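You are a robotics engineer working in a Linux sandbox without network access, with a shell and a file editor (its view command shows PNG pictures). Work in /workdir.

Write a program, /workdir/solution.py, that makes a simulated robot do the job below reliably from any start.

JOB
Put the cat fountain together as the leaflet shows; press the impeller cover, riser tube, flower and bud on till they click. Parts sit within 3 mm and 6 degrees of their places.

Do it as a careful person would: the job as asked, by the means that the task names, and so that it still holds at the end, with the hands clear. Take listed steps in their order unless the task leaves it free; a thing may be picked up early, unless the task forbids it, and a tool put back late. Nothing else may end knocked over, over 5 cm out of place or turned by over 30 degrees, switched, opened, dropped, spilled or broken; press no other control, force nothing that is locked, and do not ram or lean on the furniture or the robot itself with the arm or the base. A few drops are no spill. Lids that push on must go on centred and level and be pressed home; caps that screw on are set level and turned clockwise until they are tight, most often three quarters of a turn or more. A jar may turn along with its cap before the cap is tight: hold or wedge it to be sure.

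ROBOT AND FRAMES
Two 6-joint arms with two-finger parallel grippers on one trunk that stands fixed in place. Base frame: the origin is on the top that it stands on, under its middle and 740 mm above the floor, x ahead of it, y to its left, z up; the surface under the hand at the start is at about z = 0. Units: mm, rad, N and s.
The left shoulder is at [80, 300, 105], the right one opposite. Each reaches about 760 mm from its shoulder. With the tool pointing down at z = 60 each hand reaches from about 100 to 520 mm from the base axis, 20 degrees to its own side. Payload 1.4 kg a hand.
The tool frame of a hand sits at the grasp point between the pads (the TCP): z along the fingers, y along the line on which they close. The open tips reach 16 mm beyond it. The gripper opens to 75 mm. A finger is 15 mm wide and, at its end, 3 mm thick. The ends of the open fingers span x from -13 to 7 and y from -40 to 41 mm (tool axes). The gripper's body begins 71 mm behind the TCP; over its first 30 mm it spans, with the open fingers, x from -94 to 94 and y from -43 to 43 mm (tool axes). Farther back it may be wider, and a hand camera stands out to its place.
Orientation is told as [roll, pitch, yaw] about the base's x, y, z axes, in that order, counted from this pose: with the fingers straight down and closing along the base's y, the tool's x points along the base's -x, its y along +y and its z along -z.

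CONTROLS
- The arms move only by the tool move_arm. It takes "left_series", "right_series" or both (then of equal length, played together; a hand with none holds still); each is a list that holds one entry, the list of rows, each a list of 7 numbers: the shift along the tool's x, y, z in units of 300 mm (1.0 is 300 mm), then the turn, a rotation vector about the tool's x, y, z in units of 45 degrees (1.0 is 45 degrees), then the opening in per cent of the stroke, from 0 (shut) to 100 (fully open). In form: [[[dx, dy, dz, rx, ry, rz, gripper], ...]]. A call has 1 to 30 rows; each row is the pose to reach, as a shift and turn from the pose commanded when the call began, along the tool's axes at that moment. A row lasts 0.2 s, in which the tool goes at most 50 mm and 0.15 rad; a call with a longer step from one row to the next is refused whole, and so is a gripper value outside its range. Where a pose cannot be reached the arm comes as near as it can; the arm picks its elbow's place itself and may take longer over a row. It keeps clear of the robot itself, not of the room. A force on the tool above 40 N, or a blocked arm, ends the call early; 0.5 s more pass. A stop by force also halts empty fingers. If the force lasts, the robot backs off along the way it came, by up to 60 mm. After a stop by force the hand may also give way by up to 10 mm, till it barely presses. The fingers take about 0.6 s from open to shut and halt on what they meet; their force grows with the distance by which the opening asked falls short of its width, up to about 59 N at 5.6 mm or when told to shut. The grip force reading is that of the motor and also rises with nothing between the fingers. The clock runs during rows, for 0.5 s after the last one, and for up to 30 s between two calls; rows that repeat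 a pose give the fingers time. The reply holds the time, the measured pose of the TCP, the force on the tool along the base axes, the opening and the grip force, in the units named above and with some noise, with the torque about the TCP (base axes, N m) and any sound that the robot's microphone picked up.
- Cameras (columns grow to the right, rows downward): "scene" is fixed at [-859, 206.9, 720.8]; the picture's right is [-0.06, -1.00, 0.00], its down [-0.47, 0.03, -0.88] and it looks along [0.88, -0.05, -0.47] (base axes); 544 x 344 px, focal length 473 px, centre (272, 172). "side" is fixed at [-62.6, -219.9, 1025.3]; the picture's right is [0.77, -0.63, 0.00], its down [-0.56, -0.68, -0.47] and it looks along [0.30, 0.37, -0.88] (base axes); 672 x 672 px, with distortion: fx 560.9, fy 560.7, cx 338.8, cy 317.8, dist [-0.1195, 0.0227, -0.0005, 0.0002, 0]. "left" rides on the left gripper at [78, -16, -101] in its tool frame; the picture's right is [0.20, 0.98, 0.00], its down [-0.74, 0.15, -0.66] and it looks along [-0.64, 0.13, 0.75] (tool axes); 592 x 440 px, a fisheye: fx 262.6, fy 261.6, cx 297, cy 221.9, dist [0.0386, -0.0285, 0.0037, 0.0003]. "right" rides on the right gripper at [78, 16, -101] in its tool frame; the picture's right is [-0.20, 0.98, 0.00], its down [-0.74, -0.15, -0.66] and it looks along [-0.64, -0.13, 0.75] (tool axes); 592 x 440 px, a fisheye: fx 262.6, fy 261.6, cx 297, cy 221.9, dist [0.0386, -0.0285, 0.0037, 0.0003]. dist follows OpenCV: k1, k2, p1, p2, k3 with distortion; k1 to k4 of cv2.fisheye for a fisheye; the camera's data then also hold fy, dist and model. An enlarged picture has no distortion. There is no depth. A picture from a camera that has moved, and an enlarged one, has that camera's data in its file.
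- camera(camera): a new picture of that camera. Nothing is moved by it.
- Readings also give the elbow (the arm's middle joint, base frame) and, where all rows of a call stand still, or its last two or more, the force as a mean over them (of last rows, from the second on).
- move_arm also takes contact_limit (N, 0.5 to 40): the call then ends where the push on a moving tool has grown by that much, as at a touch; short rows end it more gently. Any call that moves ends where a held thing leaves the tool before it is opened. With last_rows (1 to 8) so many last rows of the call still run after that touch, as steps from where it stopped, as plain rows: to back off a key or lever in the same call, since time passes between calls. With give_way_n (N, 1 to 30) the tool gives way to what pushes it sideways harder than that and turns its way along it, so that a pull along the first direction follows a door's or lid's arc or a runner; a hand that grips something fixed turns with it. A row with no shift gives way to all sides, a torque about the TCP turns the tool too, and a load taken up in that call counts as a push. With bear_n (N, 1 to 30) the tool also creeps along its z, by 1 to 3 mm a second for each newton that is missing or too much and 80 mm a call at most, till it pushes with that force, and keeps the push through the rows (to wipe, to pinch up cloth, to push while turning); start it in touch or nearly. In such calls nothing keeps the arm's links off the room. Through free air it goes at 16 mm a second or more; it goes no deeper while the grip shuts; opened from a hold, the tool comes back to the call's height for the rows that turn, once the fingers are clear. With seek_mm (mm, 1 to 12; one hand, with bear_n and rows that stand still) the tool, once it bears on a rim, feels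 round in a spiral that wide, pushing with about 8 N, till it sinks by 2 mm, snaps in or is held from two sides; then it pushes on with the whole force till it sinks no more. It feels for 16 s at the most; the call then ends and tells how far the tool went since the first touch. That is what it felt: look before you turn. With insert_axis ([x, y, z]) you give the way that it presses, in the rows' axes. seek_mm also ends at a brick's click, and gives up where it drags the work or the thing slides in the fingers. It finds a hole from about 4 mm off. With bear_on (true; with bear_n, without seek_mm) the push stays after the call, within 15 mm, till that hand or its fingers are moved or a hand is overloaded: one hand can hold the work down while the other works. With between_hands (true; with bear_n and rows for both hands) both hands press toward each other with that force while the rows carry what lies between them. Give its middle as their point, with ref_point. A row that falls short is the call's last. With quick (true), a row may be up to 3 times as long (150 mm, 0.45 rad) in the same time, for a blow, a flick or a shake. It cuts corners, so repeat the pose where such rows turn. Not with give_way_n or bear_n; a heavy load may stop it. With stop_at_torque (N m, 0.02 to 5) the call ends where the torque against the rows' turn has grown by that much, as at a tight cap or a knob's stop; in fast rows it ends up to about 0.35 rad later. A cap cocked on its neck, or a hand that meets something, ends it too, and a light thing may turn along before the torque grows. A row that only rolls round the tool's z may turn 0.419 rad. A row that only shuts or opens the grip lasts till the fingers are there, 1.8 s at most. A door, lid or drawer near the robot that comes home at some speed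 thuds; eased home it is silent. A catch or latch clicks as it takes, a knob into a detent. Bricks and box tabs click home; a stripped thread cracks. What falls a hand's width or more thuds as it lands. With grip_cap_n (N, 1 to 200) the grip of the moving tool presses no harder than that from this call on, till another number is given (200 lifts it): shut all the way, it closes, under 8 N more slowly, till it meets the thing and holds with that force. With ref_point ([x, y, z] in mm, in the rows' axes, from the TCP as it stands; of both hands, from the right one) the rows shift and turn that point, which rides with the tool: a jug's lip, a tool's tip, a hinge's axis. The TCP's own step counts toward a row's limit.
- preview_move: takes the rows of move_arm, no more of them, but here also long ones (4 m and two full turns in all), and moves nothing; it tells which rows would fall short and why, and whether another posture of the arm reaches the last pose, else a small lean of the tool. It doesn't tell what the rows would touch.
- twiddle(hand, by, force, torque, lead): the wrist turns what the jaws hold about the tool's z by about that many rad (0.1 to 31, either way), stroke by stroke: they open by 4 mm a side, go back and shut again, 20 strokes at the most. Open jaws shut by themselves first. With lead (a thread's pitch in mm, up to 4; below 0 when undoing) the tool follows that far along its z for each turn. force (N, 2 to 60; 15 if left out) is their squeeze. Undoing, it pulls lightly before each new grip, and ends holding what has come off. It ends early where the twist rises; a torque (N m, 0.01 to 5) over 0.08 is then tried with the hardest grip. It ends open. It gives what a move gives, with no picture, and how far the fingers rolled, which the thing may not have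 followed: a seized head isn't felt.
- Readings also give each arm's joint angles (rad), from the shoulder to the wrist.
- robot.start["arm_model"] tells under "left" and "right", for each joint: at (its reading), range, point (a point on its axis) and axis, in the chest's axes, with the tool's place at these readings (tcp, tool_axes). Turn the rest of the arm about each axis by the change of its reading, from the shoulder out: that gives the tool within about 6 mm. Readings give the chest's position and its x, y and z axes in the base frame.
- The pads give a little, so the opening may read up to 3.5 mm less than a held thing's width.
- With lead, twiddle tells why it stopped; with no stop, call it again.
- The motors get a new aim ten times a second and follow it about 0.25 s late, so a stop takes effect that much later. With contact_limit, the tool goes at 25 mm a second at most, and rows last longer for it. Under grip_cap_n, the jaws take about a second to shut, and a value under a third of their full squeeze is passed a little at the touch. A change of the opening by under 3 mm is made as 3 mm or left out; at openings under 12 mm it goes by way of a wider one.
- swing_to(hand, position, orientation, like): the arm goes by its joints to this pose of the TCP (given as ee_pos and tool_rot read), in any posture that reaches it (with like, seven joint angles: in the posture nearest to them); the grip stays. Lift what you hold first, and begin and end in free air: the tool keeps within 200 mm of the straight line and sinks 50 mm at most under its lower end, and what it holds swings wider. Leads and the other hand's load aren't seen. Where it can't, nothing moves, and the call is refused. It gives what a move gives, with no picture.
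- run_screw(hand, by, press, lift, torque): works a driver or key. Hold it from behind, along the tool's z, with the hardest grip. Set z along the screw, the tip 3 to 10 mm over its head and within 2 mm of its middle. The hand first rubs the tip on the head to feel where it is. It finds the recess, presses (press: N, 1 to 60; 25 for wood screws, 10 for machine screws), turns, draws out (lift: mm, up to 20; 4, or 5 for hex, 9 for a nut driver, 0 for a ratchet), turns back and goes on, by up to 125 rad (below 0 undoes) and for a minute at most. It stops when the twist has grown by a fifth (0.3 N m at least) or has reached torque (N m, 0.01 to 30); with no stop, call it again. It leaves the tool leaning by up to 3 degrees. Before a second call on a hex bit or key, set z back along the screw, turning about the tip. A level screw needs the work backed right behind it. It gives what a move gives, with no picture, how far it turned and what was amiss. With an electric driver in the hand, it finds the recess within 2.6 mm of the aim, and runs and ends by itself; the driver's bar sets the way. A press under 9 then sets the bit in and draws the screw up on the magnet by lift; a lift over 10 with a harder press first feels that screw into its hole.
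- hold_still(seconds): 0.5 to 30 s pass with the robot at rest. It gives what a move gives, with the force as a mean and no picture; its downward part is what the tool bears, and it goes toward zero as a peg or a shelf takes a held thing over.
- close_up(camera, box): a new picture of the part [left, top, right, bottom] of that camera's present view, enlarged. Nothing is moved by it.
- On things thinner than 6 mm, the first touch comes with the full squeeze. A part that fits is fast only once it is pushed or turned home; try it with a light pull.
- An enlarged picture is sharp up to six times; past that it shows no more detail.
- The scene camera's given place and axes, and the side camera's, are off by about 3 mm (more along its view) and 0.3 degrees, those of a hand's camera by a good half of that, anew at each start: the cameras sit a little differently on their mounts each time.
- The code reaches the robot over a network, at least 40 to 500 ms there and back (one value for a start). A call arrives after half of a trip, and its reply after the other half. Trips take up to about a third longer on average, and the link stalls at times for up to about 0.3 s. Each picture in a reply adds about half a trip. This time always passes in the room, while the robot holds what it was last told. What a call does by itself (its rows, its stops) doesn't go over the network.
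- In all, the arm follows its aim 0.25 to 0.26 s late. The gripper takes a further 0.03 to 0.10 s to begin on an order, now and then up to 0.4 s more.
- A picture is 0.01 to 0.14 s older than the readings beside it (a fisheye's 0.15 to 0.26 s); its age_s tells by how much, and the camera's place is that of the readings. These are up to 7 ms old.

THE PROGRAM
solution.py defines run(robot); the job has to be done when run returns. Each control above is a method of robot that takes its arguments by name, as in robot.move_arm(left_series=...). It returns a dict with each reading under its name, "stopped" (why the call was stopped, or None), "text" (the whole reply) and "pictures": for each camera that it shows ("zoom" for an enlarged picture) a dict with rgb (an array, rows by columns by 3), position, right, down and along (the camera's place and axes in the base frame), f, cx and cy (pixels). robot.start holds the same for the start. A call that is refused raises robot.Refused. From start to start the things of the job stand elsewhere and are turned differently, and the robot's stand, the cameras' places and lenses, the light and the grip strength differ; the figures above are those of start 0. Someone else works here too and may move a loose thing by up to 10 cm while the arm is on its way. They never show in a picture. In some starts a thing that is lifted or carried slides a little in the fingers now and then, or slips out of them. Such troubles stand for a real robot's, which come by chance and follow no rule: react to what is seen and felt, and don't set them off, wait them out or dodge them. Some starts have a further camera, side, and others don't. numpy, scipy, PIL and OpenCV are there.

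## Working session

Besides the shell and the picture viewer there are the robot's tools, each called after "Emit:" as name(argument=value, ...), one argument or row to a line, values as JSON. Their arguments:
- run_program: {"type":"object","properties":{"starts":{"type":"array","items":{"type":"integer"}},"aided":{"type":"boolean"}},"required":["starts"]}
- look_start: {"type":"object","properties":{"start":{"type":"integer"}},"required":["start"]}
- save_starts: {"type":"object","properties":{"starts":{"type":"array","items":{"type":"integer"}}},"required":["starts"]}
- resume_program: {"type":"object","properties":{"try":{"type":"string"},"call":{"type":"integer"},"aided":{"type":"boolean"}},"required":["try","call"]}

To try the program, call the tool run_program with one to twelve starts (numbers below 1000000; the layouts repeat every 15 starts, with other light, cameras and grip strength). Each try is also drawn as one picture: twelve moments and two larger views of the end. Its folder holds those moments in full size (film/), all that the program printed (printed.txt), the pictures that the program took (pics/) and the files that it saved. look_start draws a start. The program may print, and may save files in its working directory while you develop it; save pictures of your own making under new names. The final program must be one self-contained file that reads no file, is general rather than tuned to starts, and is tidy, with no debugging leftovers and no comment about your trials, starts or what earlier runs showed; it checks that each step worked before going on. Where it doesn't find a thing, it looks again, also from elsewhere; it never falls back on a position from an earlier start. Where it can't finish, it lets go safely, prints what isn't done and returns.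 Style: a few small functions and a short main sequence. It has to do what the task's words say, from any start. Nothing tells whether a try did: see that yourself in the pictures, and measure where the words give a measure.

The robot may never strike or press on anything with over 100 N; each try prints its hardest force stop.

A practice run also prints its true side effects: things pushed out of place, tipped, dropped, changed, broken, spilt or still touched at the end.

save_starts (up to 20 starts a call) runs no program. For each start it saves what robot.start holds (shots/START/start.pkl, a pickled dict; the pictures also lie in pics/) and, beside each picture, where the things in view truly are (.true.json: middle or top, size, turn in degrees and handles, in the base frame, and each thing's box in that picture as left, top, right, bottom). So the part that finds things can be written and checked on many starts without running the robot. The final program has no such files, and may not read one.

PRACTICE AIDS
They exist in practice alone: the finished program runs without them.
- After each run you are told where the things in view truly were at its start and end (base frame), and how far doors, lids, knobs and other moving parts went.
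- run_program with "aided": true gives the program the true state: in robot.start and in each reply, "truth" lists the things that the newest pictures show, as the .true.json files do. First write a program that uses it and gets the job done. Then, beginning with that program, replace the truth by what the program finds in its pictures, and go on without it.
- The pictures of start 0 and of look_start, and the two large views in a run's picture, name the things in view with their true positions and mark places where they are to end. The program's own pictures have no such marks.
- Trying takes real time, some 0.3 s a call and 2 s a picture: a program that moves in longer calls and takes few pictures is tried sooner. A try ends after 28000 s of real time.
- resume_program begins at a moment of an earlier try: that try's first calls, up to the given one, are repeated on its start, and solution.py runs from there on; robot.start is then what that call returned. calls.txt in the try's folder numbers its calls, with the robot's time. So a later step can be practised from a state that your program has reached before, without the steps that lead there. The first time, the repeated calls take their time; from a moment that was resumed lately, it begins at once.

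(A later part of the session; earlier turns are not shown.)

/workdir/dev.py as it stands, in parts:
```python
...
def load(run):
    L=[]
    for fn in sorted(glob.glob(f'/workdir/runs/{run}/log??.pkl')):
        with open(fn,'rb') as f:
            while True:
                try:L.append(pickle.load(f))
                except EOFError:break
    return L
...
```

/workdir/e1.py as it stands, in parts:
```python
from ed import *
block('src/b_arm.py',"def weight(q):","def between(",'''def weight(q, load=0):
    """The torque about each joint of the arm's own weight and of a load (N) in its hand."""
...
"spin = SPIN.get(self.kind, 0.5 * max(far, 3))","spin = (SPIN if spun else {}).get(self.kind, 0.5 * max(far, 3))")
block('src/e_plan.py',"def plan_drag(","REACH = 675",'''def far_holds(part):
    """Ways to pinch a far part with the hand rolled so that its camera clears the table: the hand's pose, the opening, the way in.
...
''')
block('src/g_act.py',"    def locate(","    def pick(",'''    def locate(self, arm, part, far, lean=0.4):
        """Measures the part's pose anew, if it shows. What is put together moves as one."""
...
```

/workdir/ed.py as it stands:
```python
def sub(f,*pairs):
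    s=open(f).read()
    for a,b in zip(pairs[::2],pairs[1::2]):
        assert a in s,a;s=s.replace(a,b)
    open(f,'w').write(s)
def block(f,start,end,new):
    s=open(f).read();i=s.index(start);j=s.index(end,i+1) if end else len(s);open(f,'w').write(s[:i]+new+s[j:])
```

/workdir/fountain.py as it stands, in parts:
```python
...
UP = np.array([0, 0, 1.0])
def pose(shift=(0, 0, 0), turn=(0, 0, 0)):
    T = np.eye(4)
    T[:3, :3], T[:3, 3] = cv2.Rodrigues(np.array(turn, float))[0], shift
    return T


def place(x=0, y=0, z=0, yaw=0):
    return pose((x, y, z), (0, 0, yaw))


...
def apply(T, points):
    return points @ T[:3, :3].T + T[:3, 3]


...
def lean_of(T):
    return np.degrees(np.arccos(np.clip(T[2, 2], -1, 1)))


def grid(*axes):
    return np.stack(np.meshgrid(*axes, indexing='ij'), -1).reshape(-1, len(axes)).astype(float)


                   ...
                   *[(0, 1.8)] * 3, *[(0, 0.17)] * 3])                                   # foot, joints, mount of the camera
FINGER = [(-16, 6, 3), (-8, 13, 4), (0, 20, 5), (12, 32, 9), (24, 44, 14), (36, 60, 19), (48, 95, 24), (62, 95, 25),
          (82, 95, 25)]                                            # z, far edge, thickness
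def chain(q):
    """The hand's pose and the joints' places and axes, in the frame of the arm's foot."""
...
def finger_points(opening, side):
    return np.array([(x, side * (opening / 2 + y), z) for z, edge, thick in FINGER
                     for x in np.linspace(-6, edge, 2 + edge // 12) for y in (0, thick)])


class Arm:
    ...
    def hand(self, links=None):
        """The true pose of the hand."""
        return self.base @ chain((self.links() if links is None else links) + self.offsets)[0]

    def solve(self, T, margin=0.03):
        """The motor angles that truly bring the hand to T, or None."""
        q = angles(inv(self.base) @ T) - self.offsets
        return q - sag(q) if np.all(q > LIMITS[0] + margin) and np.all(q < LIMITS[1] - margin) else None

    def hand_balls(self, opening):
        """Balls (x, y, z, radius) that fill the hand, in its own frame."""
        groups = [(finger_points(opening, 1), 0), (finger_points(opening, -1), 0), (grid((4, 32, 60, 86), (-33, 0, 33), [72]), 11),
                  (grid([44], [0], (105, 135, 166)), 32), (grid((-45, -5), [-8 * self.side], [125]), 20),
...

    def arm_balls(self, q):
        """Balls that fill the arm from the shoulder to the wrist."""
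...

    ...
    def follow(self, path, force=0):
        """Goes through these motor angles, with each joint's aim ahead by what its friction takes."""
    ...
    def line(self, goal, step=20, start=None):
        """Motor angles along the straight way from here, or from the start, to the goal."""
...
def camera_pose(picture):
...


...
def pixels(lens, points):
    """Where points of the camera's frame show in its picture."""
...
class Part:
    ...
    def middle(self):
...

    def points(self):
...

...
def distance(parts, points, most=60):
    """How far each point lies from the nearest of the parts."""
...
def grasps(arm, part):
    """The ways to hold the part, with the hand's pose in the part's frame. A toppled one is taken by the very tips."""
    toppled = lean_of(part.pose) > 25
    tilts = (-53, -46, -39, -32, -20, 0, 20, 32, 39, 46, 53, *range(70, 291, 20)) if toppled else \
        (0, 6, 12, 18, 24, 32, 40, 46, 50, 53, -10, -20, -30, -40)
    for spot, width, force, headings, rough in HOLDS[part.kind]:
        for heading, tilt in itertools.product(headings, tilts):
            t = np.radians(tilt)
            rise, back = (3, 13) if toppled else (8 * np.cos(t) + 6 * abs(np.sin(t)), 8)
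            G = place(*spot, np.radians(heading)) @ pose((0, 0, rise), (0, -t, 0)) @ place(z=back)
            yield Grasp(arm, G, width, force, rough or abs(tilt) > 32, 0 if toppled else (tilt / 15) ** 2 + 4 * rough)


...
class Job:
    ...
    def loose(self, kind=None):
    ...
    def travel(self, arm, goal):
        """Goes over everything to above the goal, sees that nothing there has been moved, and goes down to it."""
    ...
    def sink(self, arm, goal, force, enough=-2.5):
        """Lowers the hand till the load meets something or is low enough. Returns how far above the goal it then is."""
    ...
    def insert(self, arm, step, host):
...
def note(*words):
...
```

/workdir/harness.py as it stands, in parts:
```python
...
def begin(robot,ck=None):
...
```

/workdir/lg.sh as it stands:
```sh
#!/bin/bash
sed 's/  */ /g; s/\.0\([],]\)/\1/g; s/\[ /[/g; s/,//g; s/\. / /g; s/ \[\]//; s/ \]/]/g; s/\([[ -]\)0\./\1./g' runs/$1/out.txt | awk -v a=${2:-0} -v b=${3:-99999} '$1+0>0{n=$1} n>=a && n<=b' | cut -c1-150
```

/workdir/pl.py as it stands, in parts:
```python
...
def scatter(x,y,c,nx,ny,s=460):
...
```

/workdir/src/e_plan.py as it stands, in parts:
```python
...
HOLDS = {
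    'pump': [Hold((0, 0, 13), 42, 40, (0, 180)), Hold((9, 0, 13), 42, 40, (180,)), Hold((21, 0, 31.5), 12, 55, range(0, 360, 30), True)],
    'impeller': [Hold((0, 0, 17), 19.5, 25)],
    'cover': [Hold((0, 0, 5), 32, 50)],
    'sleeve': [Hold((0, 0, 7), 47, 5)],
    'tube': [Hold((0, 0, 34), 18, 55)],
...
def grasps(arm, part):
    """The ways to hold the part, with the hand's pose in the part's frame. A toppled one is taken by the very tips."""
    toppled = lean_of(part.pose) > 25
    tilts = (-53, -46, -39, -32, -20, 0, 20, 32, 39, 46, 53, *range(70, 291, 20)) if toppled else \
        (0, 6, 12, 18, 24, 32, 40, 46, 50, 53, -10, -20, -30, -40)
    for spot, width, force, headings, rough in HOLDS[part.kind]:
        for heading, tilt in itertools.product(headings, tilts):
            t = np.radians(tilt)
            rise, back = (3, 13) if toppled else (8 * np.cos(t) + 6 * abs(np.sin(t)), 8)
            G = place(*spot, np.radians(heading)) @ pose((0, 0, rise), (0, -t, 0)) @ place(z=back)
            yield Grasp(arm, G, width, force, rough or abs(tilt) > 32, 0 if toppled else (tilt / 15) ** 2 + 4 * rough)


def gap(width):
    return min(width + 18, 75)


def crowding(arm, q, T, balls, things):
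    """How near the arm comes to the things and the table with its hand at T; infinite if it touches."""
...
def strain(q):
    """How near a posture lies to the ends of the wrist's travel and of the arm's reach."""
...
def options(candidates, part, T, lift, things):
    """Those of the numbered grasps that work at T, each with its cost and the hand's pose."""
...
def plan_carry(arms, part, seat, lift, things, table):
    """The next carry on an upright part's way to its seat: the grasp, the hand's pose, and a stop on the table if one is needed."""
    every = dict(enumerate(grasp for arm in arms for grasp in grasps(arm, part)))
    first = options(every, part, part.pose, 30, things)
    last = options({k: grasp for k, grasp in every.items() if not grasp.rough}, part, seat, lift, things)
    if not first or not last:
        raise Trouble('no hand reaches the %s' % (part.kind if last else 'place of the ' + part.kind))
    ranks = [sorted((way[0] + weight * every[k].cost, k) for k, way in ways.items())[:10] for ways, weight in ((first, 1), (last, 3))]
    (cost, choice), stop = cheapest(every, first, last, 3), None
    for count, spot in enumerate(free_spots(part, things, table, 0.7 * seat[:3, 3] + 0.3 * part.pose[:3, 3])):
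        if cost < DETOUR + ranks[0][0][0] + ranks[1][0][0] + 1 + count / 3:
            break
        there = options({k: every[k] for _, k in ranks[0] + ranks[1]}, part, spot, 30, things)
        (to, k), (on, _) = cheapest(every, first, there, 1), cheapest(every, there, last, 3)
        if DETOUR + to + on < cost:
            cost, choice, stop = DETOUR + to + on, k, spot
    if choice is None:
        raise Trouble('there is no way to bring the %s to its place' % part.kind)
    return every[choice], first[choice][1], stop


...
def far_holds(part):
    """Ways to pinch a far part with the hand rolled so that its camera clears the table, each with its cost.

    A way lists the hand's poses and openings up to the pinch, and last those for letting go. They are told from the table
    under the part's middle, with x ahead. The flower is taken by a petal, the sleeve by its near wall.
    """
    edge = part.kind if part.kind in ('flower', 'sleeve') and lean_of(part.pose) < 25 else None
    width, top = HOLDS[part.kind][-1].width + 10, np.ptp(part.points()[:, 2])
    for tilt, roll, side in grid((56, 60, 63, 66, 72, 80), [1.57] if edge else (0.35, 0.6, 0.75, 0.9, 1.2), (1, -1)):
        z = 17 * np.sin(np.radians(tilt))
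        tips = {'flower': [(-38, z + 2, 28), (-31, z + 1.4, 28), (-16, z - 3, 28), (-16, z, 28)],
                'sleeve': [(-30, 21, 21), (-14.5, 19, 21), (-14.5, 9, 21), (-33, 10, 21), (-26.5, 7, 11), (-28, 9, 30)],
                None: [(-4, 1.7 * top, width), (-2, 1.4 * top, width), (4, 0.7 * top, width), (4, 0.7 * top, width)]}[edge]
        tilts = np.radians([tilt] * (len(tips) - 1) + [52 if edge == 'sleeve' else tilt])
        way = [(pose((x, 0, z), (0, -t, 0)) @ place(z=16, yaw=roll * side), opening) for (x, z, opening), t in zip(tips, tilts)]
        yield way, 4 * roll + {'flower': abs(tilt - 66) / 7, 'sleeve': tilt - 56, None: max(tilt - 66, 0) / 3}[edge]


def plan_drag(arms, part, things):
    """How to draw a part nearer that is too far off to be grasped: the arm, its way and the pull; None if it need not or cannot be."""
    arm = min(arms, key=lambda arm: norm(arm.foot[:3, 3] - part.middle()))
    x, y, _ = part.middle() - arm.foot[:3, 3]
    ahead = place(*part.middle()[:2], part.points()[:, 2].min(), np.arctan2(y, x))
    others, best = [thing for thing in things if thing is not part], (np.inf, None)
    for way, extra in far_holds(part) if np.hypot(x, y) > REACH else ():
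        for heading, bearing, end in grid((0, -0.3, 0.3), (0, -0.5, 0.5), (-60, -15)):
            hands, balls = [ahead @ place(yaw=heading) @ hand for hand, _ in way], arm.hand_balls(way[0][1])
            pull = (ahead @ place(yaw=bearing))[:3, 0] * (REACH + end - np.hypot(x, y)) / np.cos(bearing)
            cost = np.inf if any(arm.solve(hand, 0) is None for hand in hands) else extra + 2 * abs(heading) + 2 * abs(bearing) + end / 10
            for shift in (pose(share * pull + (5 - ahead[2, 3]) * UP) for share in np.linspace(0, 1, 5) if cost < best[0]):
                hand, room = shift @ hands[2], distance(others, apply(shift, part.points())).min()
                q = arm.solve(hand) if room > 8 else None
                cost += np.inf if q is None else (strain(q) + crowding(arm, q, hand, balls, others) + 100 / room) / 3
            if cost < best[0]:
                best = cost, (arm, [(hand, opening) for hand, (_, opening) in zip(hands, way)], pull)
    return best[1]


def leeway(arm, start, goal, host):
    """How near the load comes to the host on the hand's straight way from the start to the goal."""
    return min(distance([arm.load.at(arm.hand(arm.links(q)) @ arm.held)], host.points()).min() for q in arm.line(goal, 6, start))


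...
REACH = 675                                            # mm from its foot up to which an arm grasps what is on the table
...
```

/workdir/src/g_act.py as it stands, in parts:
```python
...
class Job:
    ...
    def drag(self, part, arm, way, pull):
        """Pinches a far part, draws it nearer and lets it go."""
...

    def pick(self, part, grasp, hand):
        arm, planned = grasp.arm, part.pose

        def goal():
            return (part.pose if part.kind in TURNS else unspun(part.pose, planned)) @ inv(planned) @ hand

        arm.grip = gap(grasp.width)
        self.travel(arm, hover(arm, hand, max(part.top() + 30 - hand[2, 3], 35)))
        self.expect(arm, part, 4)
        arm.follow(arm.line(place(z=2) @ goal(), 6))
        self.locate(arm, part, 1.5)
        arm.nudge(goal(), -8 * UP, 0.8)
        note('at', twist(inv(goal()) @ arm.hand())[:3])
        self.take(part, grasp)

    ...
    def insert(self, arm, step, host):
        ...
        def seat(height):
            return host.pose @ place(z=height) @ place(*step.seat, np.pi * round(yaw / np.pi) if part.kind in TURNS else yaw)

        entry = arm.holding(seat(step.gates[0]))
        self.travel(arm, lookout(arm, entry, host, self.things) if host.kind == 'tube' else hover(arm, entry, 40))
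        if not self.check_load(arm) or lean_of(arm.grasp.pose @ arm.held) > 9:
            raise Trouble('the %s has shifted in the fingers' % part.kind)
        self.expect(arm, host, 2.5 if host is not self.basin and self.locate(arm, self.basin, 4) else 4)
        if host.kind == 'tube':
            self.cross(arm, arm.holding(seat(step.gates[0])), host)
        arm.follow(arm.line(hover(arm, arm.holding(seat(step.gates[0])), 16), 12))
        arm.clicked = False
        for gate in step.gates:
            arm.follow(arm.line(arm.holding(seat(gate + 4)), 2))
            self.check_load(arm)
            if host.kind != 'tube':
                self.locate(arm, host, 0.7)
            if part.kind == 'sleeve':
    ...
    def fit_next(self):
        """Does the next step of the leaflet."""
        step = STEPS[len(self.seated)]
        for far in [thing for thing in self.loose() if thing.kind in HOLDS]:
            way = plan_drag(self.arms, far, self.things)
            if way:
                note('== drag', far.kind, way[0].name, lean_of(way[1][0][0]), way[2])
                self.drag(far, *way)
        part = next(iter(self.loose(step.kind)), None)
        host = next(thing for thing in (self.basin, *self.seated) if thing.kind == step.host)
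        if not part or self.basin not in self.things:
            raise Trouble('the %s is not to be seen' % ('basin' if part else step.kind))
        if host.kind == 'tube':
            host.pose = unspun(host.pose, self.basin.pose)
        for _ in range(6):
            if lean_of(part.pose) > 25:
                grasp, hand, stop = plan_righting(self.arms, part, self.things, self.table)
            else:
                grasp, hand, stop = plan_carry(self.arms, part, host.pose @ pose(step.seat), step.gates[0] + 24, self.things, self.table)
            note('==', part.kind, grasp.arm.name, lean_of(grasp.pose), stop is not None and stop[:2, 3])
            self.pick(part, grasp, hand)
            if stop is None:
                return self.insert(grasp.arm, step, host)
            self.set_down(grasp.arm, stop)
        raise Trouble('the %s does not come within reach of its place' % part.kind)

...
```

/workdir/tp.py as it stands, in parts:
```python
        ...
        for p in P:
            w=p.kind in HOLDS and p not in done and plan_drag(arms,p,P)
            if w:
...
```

Emit:
run_program(
  starts=[69,9],
  aided=true,
)

```text
start 69: the program ran to its end; ended at 69 s after 524 calls; force stops 0; side effects: none; picture: runs/039_start69/film.png
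truly, at the start (base frame, mm): fountain basin middle [333.0, 74.0, 48.0], turned -39.0 degrees; fountain pump middle [233.0, 213.0, 22.0], turned 61.0 degrees; pump impeller middle [399.0, -83.0, 14.0], turned 61.0 degrees; sponge sleeve middle [597.0, 260.0, 12.0], turned -38.0 degrees; filter deck middle [352.0, 360.0, 11.0], turned -6.0 degrees; carbon filter middle [195.0, -276.0, 8.0], turned 64.0 degrees; carbon filter middle [14.0, -165.0, 8.0], turned -19.0 degrees; drinking dish middle [154.0, -46.0, 13.0], turned -130.0 degrees; impeller cover middle [460.0, 118.0, 11.0], turned -38.0 degrees; riser tube middle [251.0, -143.0, 53.0], turned -127.0 degrees; flower spout middle [729.0, 285.0, 15.0], turned -34.0 degrees; flower bud middle [133.0, -343.0, 9.0], turned -118.0 degrees; drying stand middle [270.0, -117.0, 12.0], turned -127.0 degrees; leaflet middle [572.0, -107.0, 133.0], turned -133.0 degrees
truly, at the end (base frame, mm): fountain basin middle [333.0, 74.0, 48.0], turned -39.0 degrees; fountain pump middle [233.0, 213.0, 22.0], turned 61.0 degrees; pump impeller middle [399.0, -83.0, 14.0], turned 61.0 degrees; sponge sleeve middle [597.0, 260.0, 12.0], turned -38.0 degrees; filter deck middle [352.0, 360.0, 11.0], turned -6.0 degrees; carbon filter middle [195.0, -276.0, 8.0], turned 64.0 degrees; carbon filter middle [14.0, -165.0, 8.0], turned -19.0 degrees; drinking dish middle [154.0, -46.0, 13.0], turned -130.0 degrees; impeller cover middle [460.0, 118.0, 11.0], turned -38.0 degrees; riser tube middle [251.0, -143.0, 53.0], turned -127.0 degrees; flower spout middle [729.0, 285.0, 15.0], turned -34.0 degrees; flower bud middle [133.0, -343.0, 9.0], turned -118.0 degrees; drying stand middle [270.0, -117.0, 12.0], turned -127.0 degrees

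start 9: the program ran to its end; ended at 155 s after 524 calls; force stops 0; side effects: none; picture: runs/039_start9/film.png
truly, at the start (base frame, mm): fountain basin middle [333.0, 74.0, 48.0], turned -39.0 degrees; fountain pump middle [233.0, 213.0, 22.0], turned 61.0 degrees; pump impeller middle [399.0, -83.0, 14.0], turned 61.0 degrees; sponge sleeve middle [597.0, 260.0, 12.0], turned -38.0 degrees; filter deck middle [352.0, 360.0, 11.0], turned -6.0 degrees; carbon filter middle [195.0, -276.0, 8.0], turned 64.0 degrees; carbon filter middle [14.0, -165.0, 8.0], turned -19.0 degrees; drinking dish middle [154.0, -46.0, 13.0], turned -130.0 degrees; impeller cover middle [460.0, 118.0, 11.0], turned -38.0 degrees; riser tube middle [251.0, -143.0, 53.0], turned -127.0 degrees; flower spout middle [729.0, 285.0, 15.0], turned -34.0 degrees; flower bud middle [133.0, -343.0, 9.0], turned -118.0 degrees; drying stand middle [270.0, -117.0, 12.0], turned -127.0 degrees; leaflet middle [572.0, -107.0, 133.0], turned -133.0 degrees
truly, at the end (base frame, mm): fountain basin middle [333.0, 74.0, 48.0], turned -39.0 degrees; fountain pump middle [233.0, 213.0, 22.0], turned 61.0 degrees; pump impeller middle [399.0, -83.0, 14.0], turned 61.0 degrees; sponge sleeve middle [597.0, 260.0, 12.0], turned -38.0 degrees; filter deck middle [352.0, 360.0, 11.0], turned -6.0 degrees; carbon filter middle [195.0, -276.0, 8.0], turned 64.0 degrees; carbon filter middle [14.0, -165.0, 8.0], turned -19.0 degrees; drinking dish middle [154.0, -46.0, 13.0], turned -130.0 degrees; impeller cover middle [460.0, 118.0, 11.0], turned -38.0 degrees; riser tube middle [251.0, -143.0, 53.0], turned -127.0 degrees; flower spout middle [729.0, 285.0, 15.0], turned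 -34.0 degrees; flower bud middle [133.0, -343.0, 9.0], turned -118.0 degrees; drying stand middle [270.0, -117.0, 12.0], turned -127.0 degrees
```

```bash
cd /workdir && cp sol_dev.py solution.py && cat > sc3.py <<'EOF'
import pickle,re,collections,pl,cv2,numpy as np
D=sum((pickle.load(open(f'runs/039_start{s}/pv.pkl','rb')) for s in(69,9)),[])
c=collections.Counter(n+re.sub(r'[-\d.]+','#',t) for n,_,_,t in D)
for k,v in c.most_common(9):print(v,k[:250])
N='h t roll back op'.split();I=[]
for name,prs in(('right',[(0,1),(3,1),(2,0),(4,3)]),('left',[(0,1),(2,0)])):
    X=np.array([d[2] for d in D if d[0]==name]);Y=np.array([int('no clear' in d[3]) for d in D if d[0]==name]);X[:,4]+=np.random.rand(len(X))*8
    I+=[pl.scatter(X[:,i],X[:,j],Y,name+N[i],N[j]) for i,j in prs]
cv2.imwrite('v/a.png',np.vstack([np.hstack(I[:3]),np.hstack(I[3:])]))
EOF
python sc3.py
```

```text
190 rightright hand would fall short: row # (row #: the arm would meet the robot's body; short by # mm and # rad; no clear posture reaches the last pose from here; it does with the tool turned by [#, #, #] rad about the base axes)
180 rightright hand would fall short: row #, # (row #: joint # at its end (# is at the shoulder); short by # mm and # rad; another posture of the arm reaches the last pose)
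134 rightright hand would fall short: row # (row #: joint # at its end (# is at the shoulder); short by # mm and # rad; another posture of the arm reaches the last pose)
117 leftleft hand would fall short: row #, # (row #: the arm would meet the other arm; short by # mm and # rad; no clear posture reaches the last pose from here)
113 rightright hand would fall short: row # (row #: the arm would meet the robot's body; short by # mm and # rad; no clear posture reaches the last pose from here)
110 rightevery row is in reach
50 rightright hand would fall short: row #, # (row #: joint # at its end (# is at the shoulder); short by # mm and # rad; no clear posture reaches the last pose from here; it does with the tool turned by [#, #, #] rad about the base axes)
33 leftleft hand would fall short: row #, # (row #: the arm would meet the other arm; short by # mm and # rad; no clear posture reaches the last pose from here; it does with the tool turned by [#, #, #] rad about the base axes)
26 leftleft hand would fall short: row #, # (row #: joint # at its end (# is at the shoulder); short by # mm and # rad; no clear posture reaches the last pose from here)
```

View /workdir/v/a.png

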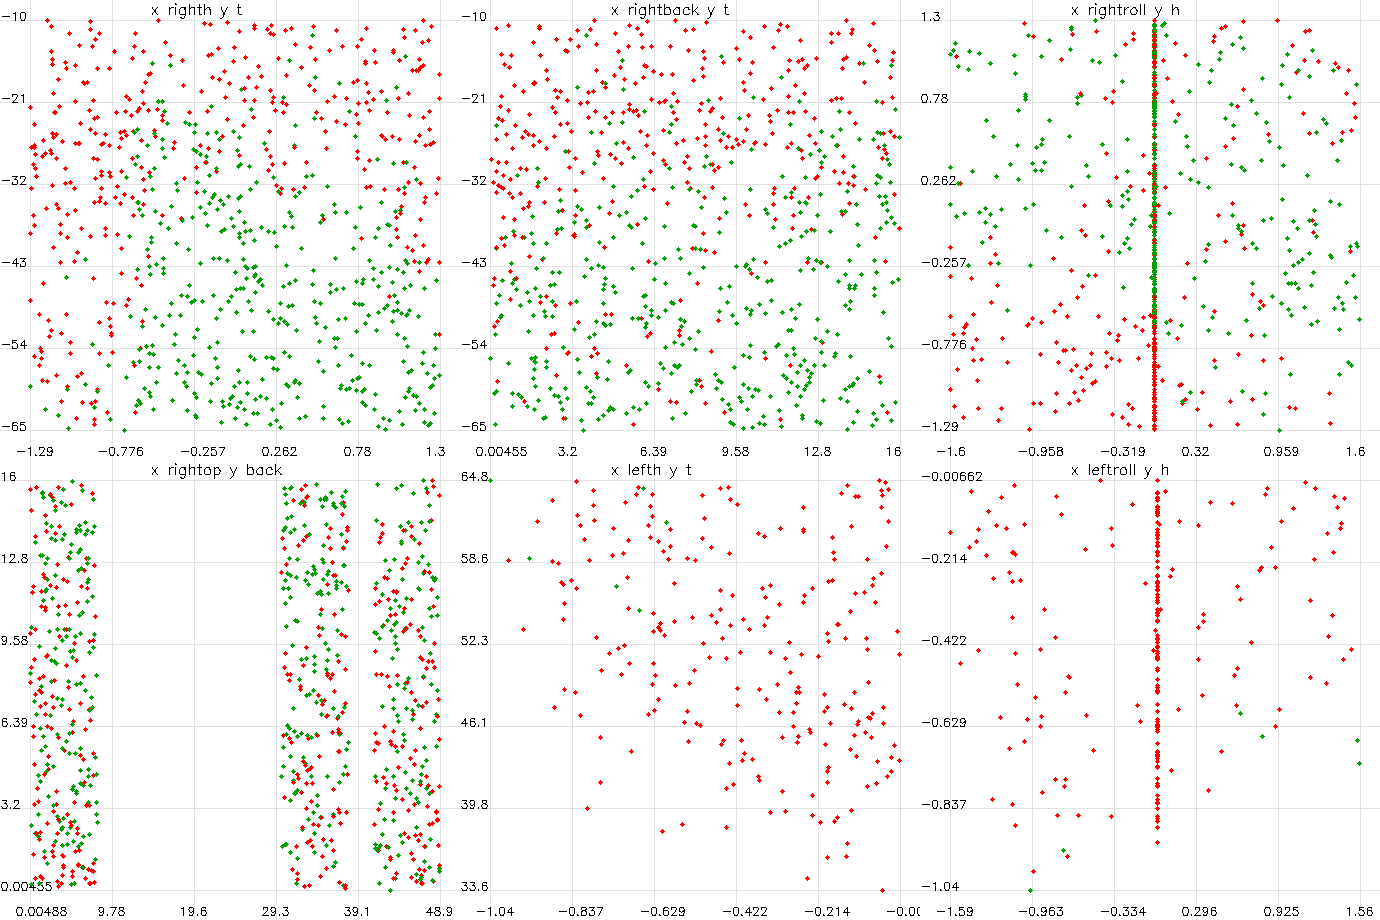

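```bash
cd /workdir && cat > solution.py <<'EOF'
import sys
sys.path.insert(0,'/workdir')
from fountain import *
import harness as H
def run(robot):
    robot,job=H.begin(robot,'038_start69/ck747.pkl');note=H.note;a=job.arms[1];a.grip=35
    def at(t,z):return pose((200,-300,z),(0,np.radians(t),0))@place(z=16)
    job.travel(a,at(30,40))
    for t in(30,40,46,52):
        a.follow(a.line(at(t,45),8));h=job.sink(a,at(t,0),0.5);note('R',t,h,lean_of(a.hand()))
        a.follow(a.line(at(t,45),8))
    a.follow(a.line(place(260,-300,120,0),15));a.follow(a.line(place(260,-300,120,1.2),15))
    p=robot.camera(camera='scene')['pictures']['scene'];c=pixels(p,apply(inv(camera_pose(p))@a.hand(),np.array([20,0,60.])))
    p=robot.close_up(camera='scene',box=[int(v) for v in(*(c-50),*(c+50))])['pictures']['zoom'];im=p['rgb'][...,::-1].copy()
    for u in pixels(p,apply(inv(camera_pose(p))@a.hand(),finger_points(35,1))):cv2.circle(im,tuple(np.int32(u)),1,(0,0,255),-1)
    cv2.imwrite('g.png',(255*(im/255.)**.6).astype(np.uint8))
EOF
cat > sc4.py <<'EOF'
import pickle
from fountain import *
from scipy.optimize import minimize
D=[(n,q,t) for s in(69,9) for n,q,_,t in pickle.load(open(f'runs/039_start{s}/pv.pkl','rb')) if n=='right']
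T=np.array([chain(q)[0] for _,q,_ in D]);Y=np.array(['no clear' in t for _,_,t in D])
def f(p):
    x,z,a,b,h,R=p;c=T[:,:3,:3]@[x,0,z]+T[:,:3,3];return norm(np.maximum(abs(c)-[a,b,h],0),axis=1)-R
def loss(p,s=1):return np.minimum(np.logaddexp(0,f(p)*(2*Y-1)/s),5).mean()
for p in([0,20,38,100,20,40],[0,30,38,40,70,50],[10,40,0,0,90,100],[10,30,38,100,70,50]):
    p=minimize(loss,np.array(p,float),method='Nelder-Mead',options=dict(maxfev=4000,initial_simplex=p+8*np.vstack([np.zeros(6),np.eye(6)]))).x
    print(p.round(1),loss(p),((f(p)>0)==Y).sum())
EOF
python sc4.py
```

```text
[ -0.7   1.9  40.  107.4  27.4  43.5] 0.7408522634796445 180
[  3.9  28.8 -24.4  11.6  50.8 130.6] 0.3900346232231695 98
[  3.9  28.8 -24.4  11.6  72.5 130.6] 0.3900346232231773 98
[ -2.3  22.3  36.4 107.8  74.2  57.1] 0.7697850482128292 162
```

Emit:
resume_program(
  try="038_start69",
  call=747,
  aided=true,
)

```text
start 69: the program crashed; ended at 1030 s after 20 calls; force stops 0; side effects: none; picture: runs/040_start69/film.png
truly, at the start (base frame, mm): fountain basin middle [333.0, 74.0, 48.0], turned -39.0 degrees; fountain pump middle [233.0, 213.0, 22.0], turned 61.0 degrees; pump impeller middle [399.0, -83.0, 14.0], turned 61.0 degrees; sponge sleeve middle [597.0, 260.0, 12.0], turned -38.0 degrees; filter deck middle [352.0, 360.0, 11.0], turned -6.0 degrees; carbon filter middle [195.0, -276.0, 8.0], turned 64.0 degrees; carbon filter middle [14.0, -165.0, 8.0], turned -19.0 degrees; drinking dish middle [154.0, -46.0, 13.0], turned -130.0 degrees; impeller cover middle [460.0, 118.0, 11.0], turned -38.0 degrees; riser tube middle [251.0, -143.0, 53.0], turned -127.0 degrees; flower spout middle [729.0, 285.0, 15.0], turned -34.0 degrees; flower bud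 middle [133.0, -343.0, 9.0], turned -118.0 degrees; drying stand middle [270.0, -117.0, 12.0], turned -127.0 degrees; leaflet middle [572.0, -107.0, 133.0], turned -133.0 degrees
truly, at the end (base frame, mm): fountain basin middle [333.0, 74.0, 48.0], turned -39.0 degrees; fountain pump middle [316.0, 87.0, 30.0], turned -39.0 degrees; pump impeller middle [304.0, 96.0, 41.0], turned 81.0 degrees; sponge sleeve middle [304.0, 96.0, 50.0], turned -103.0 degrees; filter deck middle [332.0, 74.0, 77.0], turned -38.0 degrees; carbon filter middle [374.0, 40.0, 78.0], turned 87.0 degrees; carbon filter middle [288.0, 107.0, 78.0], turned -61.0 degrees; drinking dish middle [332.0, 74.0, 103.0], turned -38.0 degrees; impeller cover middle [304.0, 96.0, 49.0], turned -151.0 degrees; riser tube middle [332.0, 73.0, 85.0], turned -108.0 degrees; flower spout middle [332.0, 73.0, 135.0], turned -80.0 degrees; flower bud middle [133.0, -343.0, 9.0], turned -118.0 degrees; drying stand middle [271.0, -118.0, 12.0], turned -126.0 degrees; leaflet middle [572.0, -106.0, 133.0], turned -133.0 degrees
Traceback (most recent call last):
  File "solution.py", line 10, in run
    a.follow(a.line(at(t,45),8));h=job.sink(a,at(t,0),0.5);note('R',t,h,lean_of(a.hand()))
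             ~~~~~~^^^^^^^^^^^^
  File "/workdir/fountain.py", line 257, in line
    raise Trouble('the %s arm does not reach' % self.name)
fountain.Trouble: the right arm does not reach
```

```bash
cd /workdir && cp sol_dev.py solution.py; ./lg.sh 040_start69 | grep -B2 " R "
```

```text
757 sink [1.8 .1 5.1] [.5 .5 4.3] 
758 sink [1.9 .2 4.8] [.7 1.6 9.7] 
758 R 30 4.84 29.7
--
765 sink [1.1 -.2 7.8] [-2.3 .7 4.6] 
766 sink [1.2 .2 7.5] [0 1.6 8.8] 
766 R 40 7.55 39.67
```

View /workdir/runs/040_start69/g.png

```text
The path /workdir/runs/040_start69/g.png does not exist. Please provide a valid path.
```

```bash
cd /workdir && cat > /tmp/e2.py <<'EOF'
from ed import *
sub('src/b_arm.py',"(48, 95, 24), (62, 95, 25)","(54, 95, 24), (66, 95, 25)")
sub('src/e_plan.py',"-10, -20, -30, -40)","-10, -20, -30, -38)",
'''    """The ways to hold the part, with the hand's pose in the part's frame. A toppled one is taken by the very tips."""''',
'''    """The ways to hold the part, with the hand's pose in the part's frame.

    A toppled part is taken by the very tips, and so is one for which the hand has to lean far in toward the arm's foot.
    """''',
"            G = place(*spot, np.radians(heading)) @ pose((0, 0, rise), (0, -t, 0)) @ place(z=back)\n",
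"""            short = min(5 + width / 4, 11) * np.array([1, 0, 0.15]) * (tilt == -38)
            G = place(*spot, np.radians(heading)) @ pose(short + rise * UP, (0, -t, 0)) @ place(z=back)
""")
EOF
PYTHONPATH=. python /tmp/e2.py && ./build.sh && python nb.py | tail -1; cat > nb2.py <<'EOF'
import dev,re,harness as H,pickle
from fountain import *
H.S['r']=None
job,_,_,st=H.U(open('runs/038_start73/ck488.pkl','rb')).load()
p=job.loose('filter')[0];print(p.middle(),[t.middle() for t in job.loose('leaflet')])
for a in job.arms:
  print(np.degrees(a.offsets),a.base[:3,3])
  for g in grasps(a,p):
    o=[]
    for k in range(24):
        hand=p.pose@place(yaw=2*np.pi*k/24)@g.pose;q=a.solve(hand,.045)
        if q is not None:
            B=a.hand_balls(67);L=a.arm_balls(q);A=np.vstack([np.c_[apply(hand,B[:,:3]),B[:,3]],L])
            d,t=min(((distance([t],A[:,:3])-A[:,3]).min(),t.kind) for t in job.things if t.kind!='foot')
            o.append('%.2f %d %s z%d up%d'%(q[2],d,t,(A[:,2]-A[:,3]).min(),a.solve(place(z=30)@hand,.045) is not None))
    if o:print(a.name,round(lean_of(g.pose)),o)
EOF
python nb2.py
```

```text
38 1.0 [(0.2, 19, True), (0.2, 11, True), (0.3, 4, True), (0.4, -2, False), (0.5, -4, False), (0.5, -15, False), (0.5, -30, False), (0.5, -45, False), (0.5, -54, False), (0.3, -54, False), (-0.5, -40, False), (-0.5, -26, False), (-0.5, -13, False), (-0.4, -13, False), (-0.3, -9, False), (-0.3, -2, False), (-0.2, 12, True), (-0.1, 15, True), (-0.1, 19, True), (0.0, 24, True), (0.1, 25, True)]
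[654.36  14.78   8.  ] [array([613.93, 353.89,   1.56])]
[-0.26  0.15 -0.24 -0.54  1.62  0.32] [ 59.98 297.1   -3.12]
left 46 ['-1.21 -17 basin z5 up0', '-0.95 -12 basin z5 up1', '-1.00 -13 basin z5 up0']
left 50 ['-0.95 -12 basin z5 up1', '-0.83 -10 basin z5 up1', '-0.70 -7 basin z5 up1', '-0.73 -8 basin z5 up1']
left 53 ['-0.77 -8 basin z-3 up1', '-1.02 -14 basin z-3 up0', '-0.68 -7 basin z-3 up1', '-0.57 -5 basin z-3 up1', '-0.60 -5 basin z-3 up1']
[ 0.08  0.21 -0.3  -3.42 -0.49 -0.94] [  46.74 -300.02    1.94]
right 50 ['-1.16 9 filter z4 up0']
right 53 ['-0.95 9 filter z-4 up1', '-0.88 9 filter z-4 up1', '-1.04 9 filter z-4 up0']
```

```bash
cd /workdir && cat > /tmp/e3.py <<'EOF'
from ed import *
f='src/e_plan.py'
sub(f,"40, 46, 50, 53, -10","40, 46, 49, 51, 53, -10",
"(4, 0.7 * top, width), (4, 0.7 * top, width)]","(4, 0.55 * top, width), (4, 0.55 * top, width)]")
block(f,'def plan_drag(','def leeway(','''def plan_drag(arm, part, things):
    """How to draw a part nearer that is too far off to be grasped: the arm, its way and the pull; None if it cannot be done."""
    x, y, _ = part.middle() - arm.base[:3, 3]
    ahead = place(*part.middle()[:2], part.points()[:, 2].min(), np.arctan2(y, x))
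    others, best = [thing for thing in things if thing is not part], (np.inf, None)
    for way, extra in far_holds(part):
        for heading, bearing, end in grid((0, -0.3, 0.3), (0, -0.5, 0.5), (-60, -20)):
            hands, balls = [ahead @ place(yaw=heading) @ hand for hand, _ in way], arm.hand_balls(way[0][1])
            pull = (ahead @ place(yaw=bearing))[:3, 0] * (end + min(REACH - np.hypot(x, y), 0)) / np.cos(bearing)
            cost = np.inf if any(arm.solve(hand, 0) is None for hand in hands) else extra + 2 * abs(heading) + 2 * abs(bearing) + end / 10
            for shift in (pose(share * pull + (5 - ahead[2, 3]) * UP) for share in np.linspace(0, 1, 5) if cost < best[0]):
                hand, room = shift @ hands[2], distance(others, apply(shift, part.points())).min()
                q = arm.solve(hand) if room > 8 else None
                cost += np.inf if q is None else (strain(q) + crowding(arm, q, hand, balls, others) + 100 / room) / 3
            if cost < best[0]:
                best = cost, (arm, [(hand, opening) for hand, (_, opening) in zip(hands, way)], pull)
    return best[1]


def too_far(arms, part, things, due):
    """Whether the part lies beyond the arms' grasp. If it is due to be taken, what stands in the way counts too."""
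    away = min(norm(part.middle() - arm.base[:3, 3]) for arm in arms)
    return away > REACH or due and away > REACH - 100 and not options(all_grasps(arms, part), part, part.pose, 30, things)


''')
sub(f,"    every = dict(enumerate(grasp for arm in arms for grasp in grasps(arm, part)))\n","    every = all_grasps(arms, part)\n",
"def gap(width):","def all_grasps(arms, part):\n    return dict(enumerate(grasp for arm in arms for grasp in grasps(arm, part)))\n\n\ndef gap(width):")
f='src/g_act.py'
block(f,"        for far in [thing for thing in self.loose() if thing.kind in HOLDS]:","        part = next(iter(self.loose(step.kind)), None)","")
sub(f,"""        if host.kind == 'tube':
            host.pose = unspun""","""        self.draw_in(part)
        if host.kind == 'tube':
            host.pose = unspun""",
"    def pick(self,",'''    def draw_in(self, due):
        """Draws all far parts nearer, before the growing fountain stands in the way."""
        for part in [thing for thing in self.loose() if thing.kind in HOLDS and too_far(self.arms, thing, self.things, thing is due)]:
            way = next(filter(None, (plan_drag(arm, part, self.things) for arm in self.arms)), None)
            if way:
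                note('== drag', part.kind, way[0].name, lean_of(way[1][0][0]), way[2])
                self.drag(part, *way)

    def pick(self,''')
sub('tp.py',"p not in done and plan_drag(arms,p,P)","p not in done and too_far(arms,p,P,p.kind==st.kind) and next(filter(None,(plan_drag(a,p,P) for a in arms)),None)")
EOF
PYTHONPATH=. python /tmp/e3.py && ./build.sh && export OMP_NUM_THREADS=1 && (python tp.py 0 8 9 > v/a.txt 2>&1 & python tp.py 10 13 14 > v/b.txt 2>&1; wait; cat v/a.txt v/b.txt); cat ds.py; python ds.py 038
```

```text
0 DRAG flower 56 117 pu:L40>L0 im:L6 co:L18 sl:L40>L0 tu:L10 de:L6(120 28 0) fi:R18 fi:R6>L0 di:L6(94 28 6) fl:L40>L12(15 28 0) bu:R0>L12 40s 306
8 DRAG sleeve 56 138 pu:L40>L12 im:L32>L12 co:L12 sl:L40>L12 tu:L12 de:L12(123 28 0) fi:R10>L12 fi:R0>L6 di:L12(94 18 0) fl:L40>L12(15 28 0) bu:L32 39s 638
9 pu:L0 im:R12 co:L10 sl:L24>L0 tu:L12 de:L12(106 28 0) fi:R18 fi:R18 di:L12(106 28 0) fl:L51>L12(15 28 0) bu:R30 26s 779
10 DRAG flower 63 156 pu:L32>L0 im:L32>L0 co:L24 sl:L46>L0 tu:L12 de:L12(120 28 0) fi:L6 fi:L12 di:L12(134 28 0) fl:L40>L12(15 18 0) bu:L20 32s 175
13 pu:L12>L12 im:L6 co:L18 sl:L12 tu:L6 de:L6(94 28 0) fi:R49>L12 fi:R32>L6 di:L6(105 28 0) fl:L12(15 28 0) bu:R6>L12 32s 456
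14 DRAG flower 56 94 pu:L32>L0 im:R24>L0 co:L0 sl:L49>L0 tu:L12 de:L12(84 28 6) fi:L6 fi:R24>L12 di:L12(84 28 6) fl:L40>L12(21 18 0) bu:L12 38s 754
# dips needed per insertion
import sys,re,glob,collections
R=collections.defaultdict(list)
for f in sorted(sum((glob.glob(f'runs/{p}*/out.txt') for p in sys.argv[1:]),[])):
    n=0;kind=None;pr=''
    for l in list(open(f))+['== end']:
        m=re.search(r'== (\w+)',l)
        if m:
            if n:R[kind].append('%d%s%s'%(n,pr,'(%s)'%f.split('start')[1][:-8] if n>6 else ''))
            kind=m[1];n=0;pr=''
        n+=' dip ' in l
        m=re.search(r'press (\d+)',l)
        if m:pr={'14':'','21':"'",'27':'"','32':'!'}[m[1]]
for k,v in R.items():print(k,*v)
pump 1 4 1 1 1 1 1 1 2
impeller 1 2 1 1 1 1 1 1 1
cover 2' 2 3 2' 2 2' 2' 3' 2
tube 1' 1 1 1 1' 2 1 1' 1'
deck 3 3 2 2 2 3 4 3 5
filter 1 4 1 2 1 1 1 1 1 1 2 1 1 2 1 3 1
dish 6 4 2 2 2 41(79) 3 2 2
flower 3' 1' 1' 6' 1' 1' 1' 2'
bud 2 2 1 1 1 2 3
```

```bash
cd /workdir && ./lg.sh 038_start79 618 720 | grep -v sink | awk '!s[$0]++' | head -70; ./lg.sh 038_start69 426 640 | grep -v sink | awk '!s[$0]++' | head -60
```

```text
618 == dish left 6.0 False
622 fit dish .74 moved [.6 .5 .5 -.1 0 -.1] err [-.3 .1 -.6] true [292 -6 13] 0
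624 fit dish .75 moved [-0 .3 -.1 .1 .1 0] err [-.5 .1 -.7] true [292 -6 13] 0
626 at [-.5 .1 -.5]
627 gripped 30.4
632 fit dish .74 moved [-.3 -.4 0 -.1 .3 .1] err [-1.1 .5 .3] true [345 366 166] 1
632 fit dish .66 moved [-.5 -1.6 -.9 -.4 .4 .7] err [-.3 1.4 -.6] true [345 366 166] 1
632 held [.3 .2 -0 -0 -.3 .1]
633 fit basin .74 moved [-1.1 -.4 -.3 .4 -.4 0] err [-1.4 1.4 18.2] true [315 275 48] 0
634 fit tube .87 moved [-.3 -.7 -.6 .2 -.1 0] err [-.7 .6 -.4] true [314 275 85] 0
638 fit dish .72 moved [.1 .1 -0 .1 -.1 .1] err [-.3 .1 .7] true [314 276 142] 0
638 fit dish .68 moved [.1 -.7 -.5 -.1 .3 .2] err [-.1 .9 .3] true [314 276 142] 0
638 held [-.1 -.1 0 -.1 .2 .1]
644 dip [0 0 .] 0 [.2 .3 -1.5] .03 [-1.7 .6 -.2]
645 dip [0 0 .] 5 [1.2 .2 -4.3] .52 [-2.1 1.2 -1.6]
648 fit dish .74 moved [-.1 -0 0 0 0 .1] err [-.5 1.1 1.2] true [314 275 110] 0
648 fit dish .75 moved [-.1 -0 .1 0 0 .1] err [-.5 1.1 1.2] true [314 275 110] 0
648 held [.1 0 0 -0 -0 .1]
652 dip [0 0 .] 0 [.8 .9 -.5] .35 [-3 .8 1.2]
653 dip [0 0 .] 5 [.9 1.1 -1.2] .24 [-4.9 .9 -.9]
655 dip [0 0 .] 9 [1.2 1.1 -1.2] 1.11 [-.5 1.4 .4]
656 fit dish .74 moved [.9 .3 0 1.1 -2.3 4] err [-.2 1.7 .9] true [314 275 106] 2
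656 fit dish .74 moved [.9 .3 0 1.1 -2.3 4.1] err [-.1 1.7 .9] true [314 275 106] 2
656 held [.3 0 0 .6 2.6 4]
661 dip [0 0 .] 0 [.5 -.4 1.4] .24 [-5.8 .6 -.4]
662 dip [0 0 .] 5 [.5 -.9 1.3] .23 [-2.6 1 0]
663 dip [0 0 .] 9 [.4 -1.6 .9] .39 [-4.4 .5 -.2]
664 fit dish .77 moved [-.2 -0 .1 .3 -0 2.5] err [-.2 2 1] true [314 272 108] 1
664 fit dish .77 moved [-.2 -0 .1 .2 0 2.5] err [-.2 2 1] true [314 272 108] 1
664 held [.3 -0 0 .1 .1 2.6]
668 dip [0 -.4 .8] 0 [-.2 .7 -.2] .34 [-4.1 -.5 -.8]
669 dip [0 -.4 .8] 5 [-.1 1.3 -1] .69 [-1.6 -.1 -.4]
671 dip [0 -.4 .8] 9 [.8 1.4 -1.7] .69 [-2.9 .9 -.4]
672 fit dish .76 moved [.5 .1 0 .6 -1.8 .5] err [-.2 1.9 .4] true [314 275 106] 2
672 held [.4 -0 0 .2 1.9 .4]
678 dip [.3 .4 -1.2] 0 [.4 -.3 1.4] .41 [-4.1 .8 1.5]
679 dip [.3 .4 -1.2] 5 [.6 -.8 1.5] .33 [-2 .6 .8]
680 dip [.3 .4 -1.2] 9 [.4 -1.5 1] .31 [-4.2 1.6 -1.4]
681 fit dish .78 moved [0 .2 .2 .1 -.1 -0] err [-.5 1 1.2] true [314 273 108] 0
681 fit dish .77 moved [0 .2 .2 .1 -.1 -0] err [-.5 1 1.2] true [314 273 108] 0
681 held [-0 -.2 .2 -0 .1 0]
686 dip [-.5 -.1 1.6] 0 [-.3 -.3 1.9] .57 [-3 1.4 .7]
687 dip [-.5 -.1 1.6] 5 [-.4 -1.2 1.5] .43 [-2 .4 -.3]
688 dip [-.5 -.1 1.6] 9 [-.2 -2.1 .9] .48 [-3.9 2 -.1]
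689 fit dish .78 moved [.1 .1 -.1 .2 -.3 0] err [-.1 1.5 1] true [313 272 108] 0
689 fit dish .78 moved [.1 .1 -.1 .2 -.3 0] err [-0 1.5 1] true [313 272 108] 0
689 held [.1 -0 -0 -.1 .4 0]
697 dip [.5 -.3 -2] 0 [-.7 .2 1.4] .16 [-3.2 .9 .1]
698 dip [.5 -.3 -2] 5 [-1.2 -1.1 1.2] .28 [-5 1.5 -1.3]
699 dip [.5 -.3 -2] 9 [-.6 -2.1 .8] .53 [-4.3 1 -1]
700 fit dish .77 moved [0 -.2 -.1 .1 -.1 .1] err [-.3 1.7 .9] true [313 272 108] 1
700 held [.1 .2 -.1 0 .2 .1]
705 dip [-.2 .6 2.4] 0 [-.4 -.9 1] .18 [-5.3 .5 .1]
706 dip [-.2 .6 2.4] 5 [-.9 -.9 1] .09 [-4.1 .8 -.3]
707 dip [-.2 .6 2.4] 9 [-.5 -1.3 1] .18 [-2.4 -.1 .2]
708 fit dish .76 moved [0 .1 .1 .1 -.2 .1] err [-.3 .3 1.2] true [313 274 108] 0
708 held [0 -.1 .1 0 .2 .1]
713 dip [-.3 -.6 -2.8] 0 [-.5 -.1 1.5] .23 [-3.9 .2 1.1]
714 dip [-.3 -.6 -2.8] 5 [-.8 -.5 1.2] .19 [-4.5 .9 -.3]
715 dip [-.3 -.6 -2.8] 9 [-.1 -1.8 1.1] .49 [-2.3 .5 .5]
716 fit dish .76 moved [.2 -0 -.2 .1 -.3 .1] err [.1 1 1] true [313 273 108] 1
716 fit dish .76 moved [.2 -0 -.2 .1 -.3 .1] err [.1 1 .9] true [313 273 108] 1
716 held [-0 .1 -.2 0 .3 .1]
426 off [-.5 -0 -.9 -.1 .2 -0]
514 == filter right 6.0 [120 132.]
519 fit filter .74 moved [1.8 -2.6 .3 -.1 -0 .1] err [-.2 -3.9 1] true [14 -165 8] 0
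521 fit filter .73 moved [.1 .1 .3 0 .1 0] err [-.1 -3.9 1.3] true [14 -165 8] 0
525 at [-.5 .4 -.8]
526 gripped 48.1
533 fit filter .66 moved [.1 -.1 -.2 .9 .1 .8] err [-2.1 -2.7 1.3] true [125 135 36] 2
533 fit filter .7 moved [.2 -0 -.1 1.3 -.1 3.7] err [-2.2 -2.8 1.4] true [125 135 36] 2
533 held [-.3 .4 -0 -1 -.2 3.8]
591 == filter left 6.0 False
598 fit filter .73 moved [-5 1.3 1.4 0 .1 0] err [2.1 .3 1.5] true [123 135 8] 0
600 fit filter .69 moved [.9 .4 .6 -.1 0 -.1] err [1.9 -.7 2.1] true [123 135 8] 0
603 at [-0 -.4 .6]
604 gripped 47.6
610 fit filter .68 moved [-.4 1.4 -.1 -.1 0 .1] err [1 2.3 1.8] true [287 106 125] 1
610 fit filter .67 moved [-.5 1.4 -0 -.2 .1 .7] err [.9 2.3 1.8] true [287 106 125] 1
610 held [-.4 1.5 -0 -.1 0 .1]
611 fit basin .74 moved [1.1 3.9 -.2 0 -.1 -0] err [.4 2.8 19.1] true [333 74 48] 0
612 fit deck .72 moved [1 -0 1 -.2 -.2 -.2] err [.4 2.2 2.1] true [332 75 77] 0
615 fit filter .72 moved [-.3 .3 .1 -0 .2 -0] err [.4 1.9 1.5] true [289 108 88] 0
615 fit filter .72 moved [-.3 .3 .1 -0 .2 -.3] err [.4 1.9 1.5] true [289 108 88] 0
615 held [-.2 .4 .1 -0 .2 -0]
616 fit deck .68 moved [.3 1.9 -.6 -.3 -.1 -0] err [-1.1 .8 1.5] true [332 75 77] 0
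620 dip [0 0 .] 0 [-.1 -.5 .7] .45 [-3.2 1.7 3.4]
621 dip [0 0 .] 5 [-.6 -.9 .7] .38 [-6.2 4.7 1.1]
622 dip [0 0 .] 9 [-.9 -1.8 .5] .19 [-2.4 2.5 1.5]
623 fit filter .72 moved [-.1 -.4 .2 -0 .2 0] err [1.4 3.3 1.4] true [286 104 84] 0
623 fit filter .72 moved [-.2 -.5 .3 -0 .3 .1] err [1.3 3.3 1.5] true [286 104 84] 0
623 held [0 -.4 .2 -0 .2 0]
628 dip [0 0 .] 0 [-.2 .5 -3.1] .61 [-2.6 1.4 .8]
633 fit filter .77 moved [-.4 .3 .1 .1 .2 -0] err [.6 2.9 1.9] true [288 107 78] 0
634 off [-.4 .3 .1 -.3 .1 -.1]
640 == dish left 12.0 False
```

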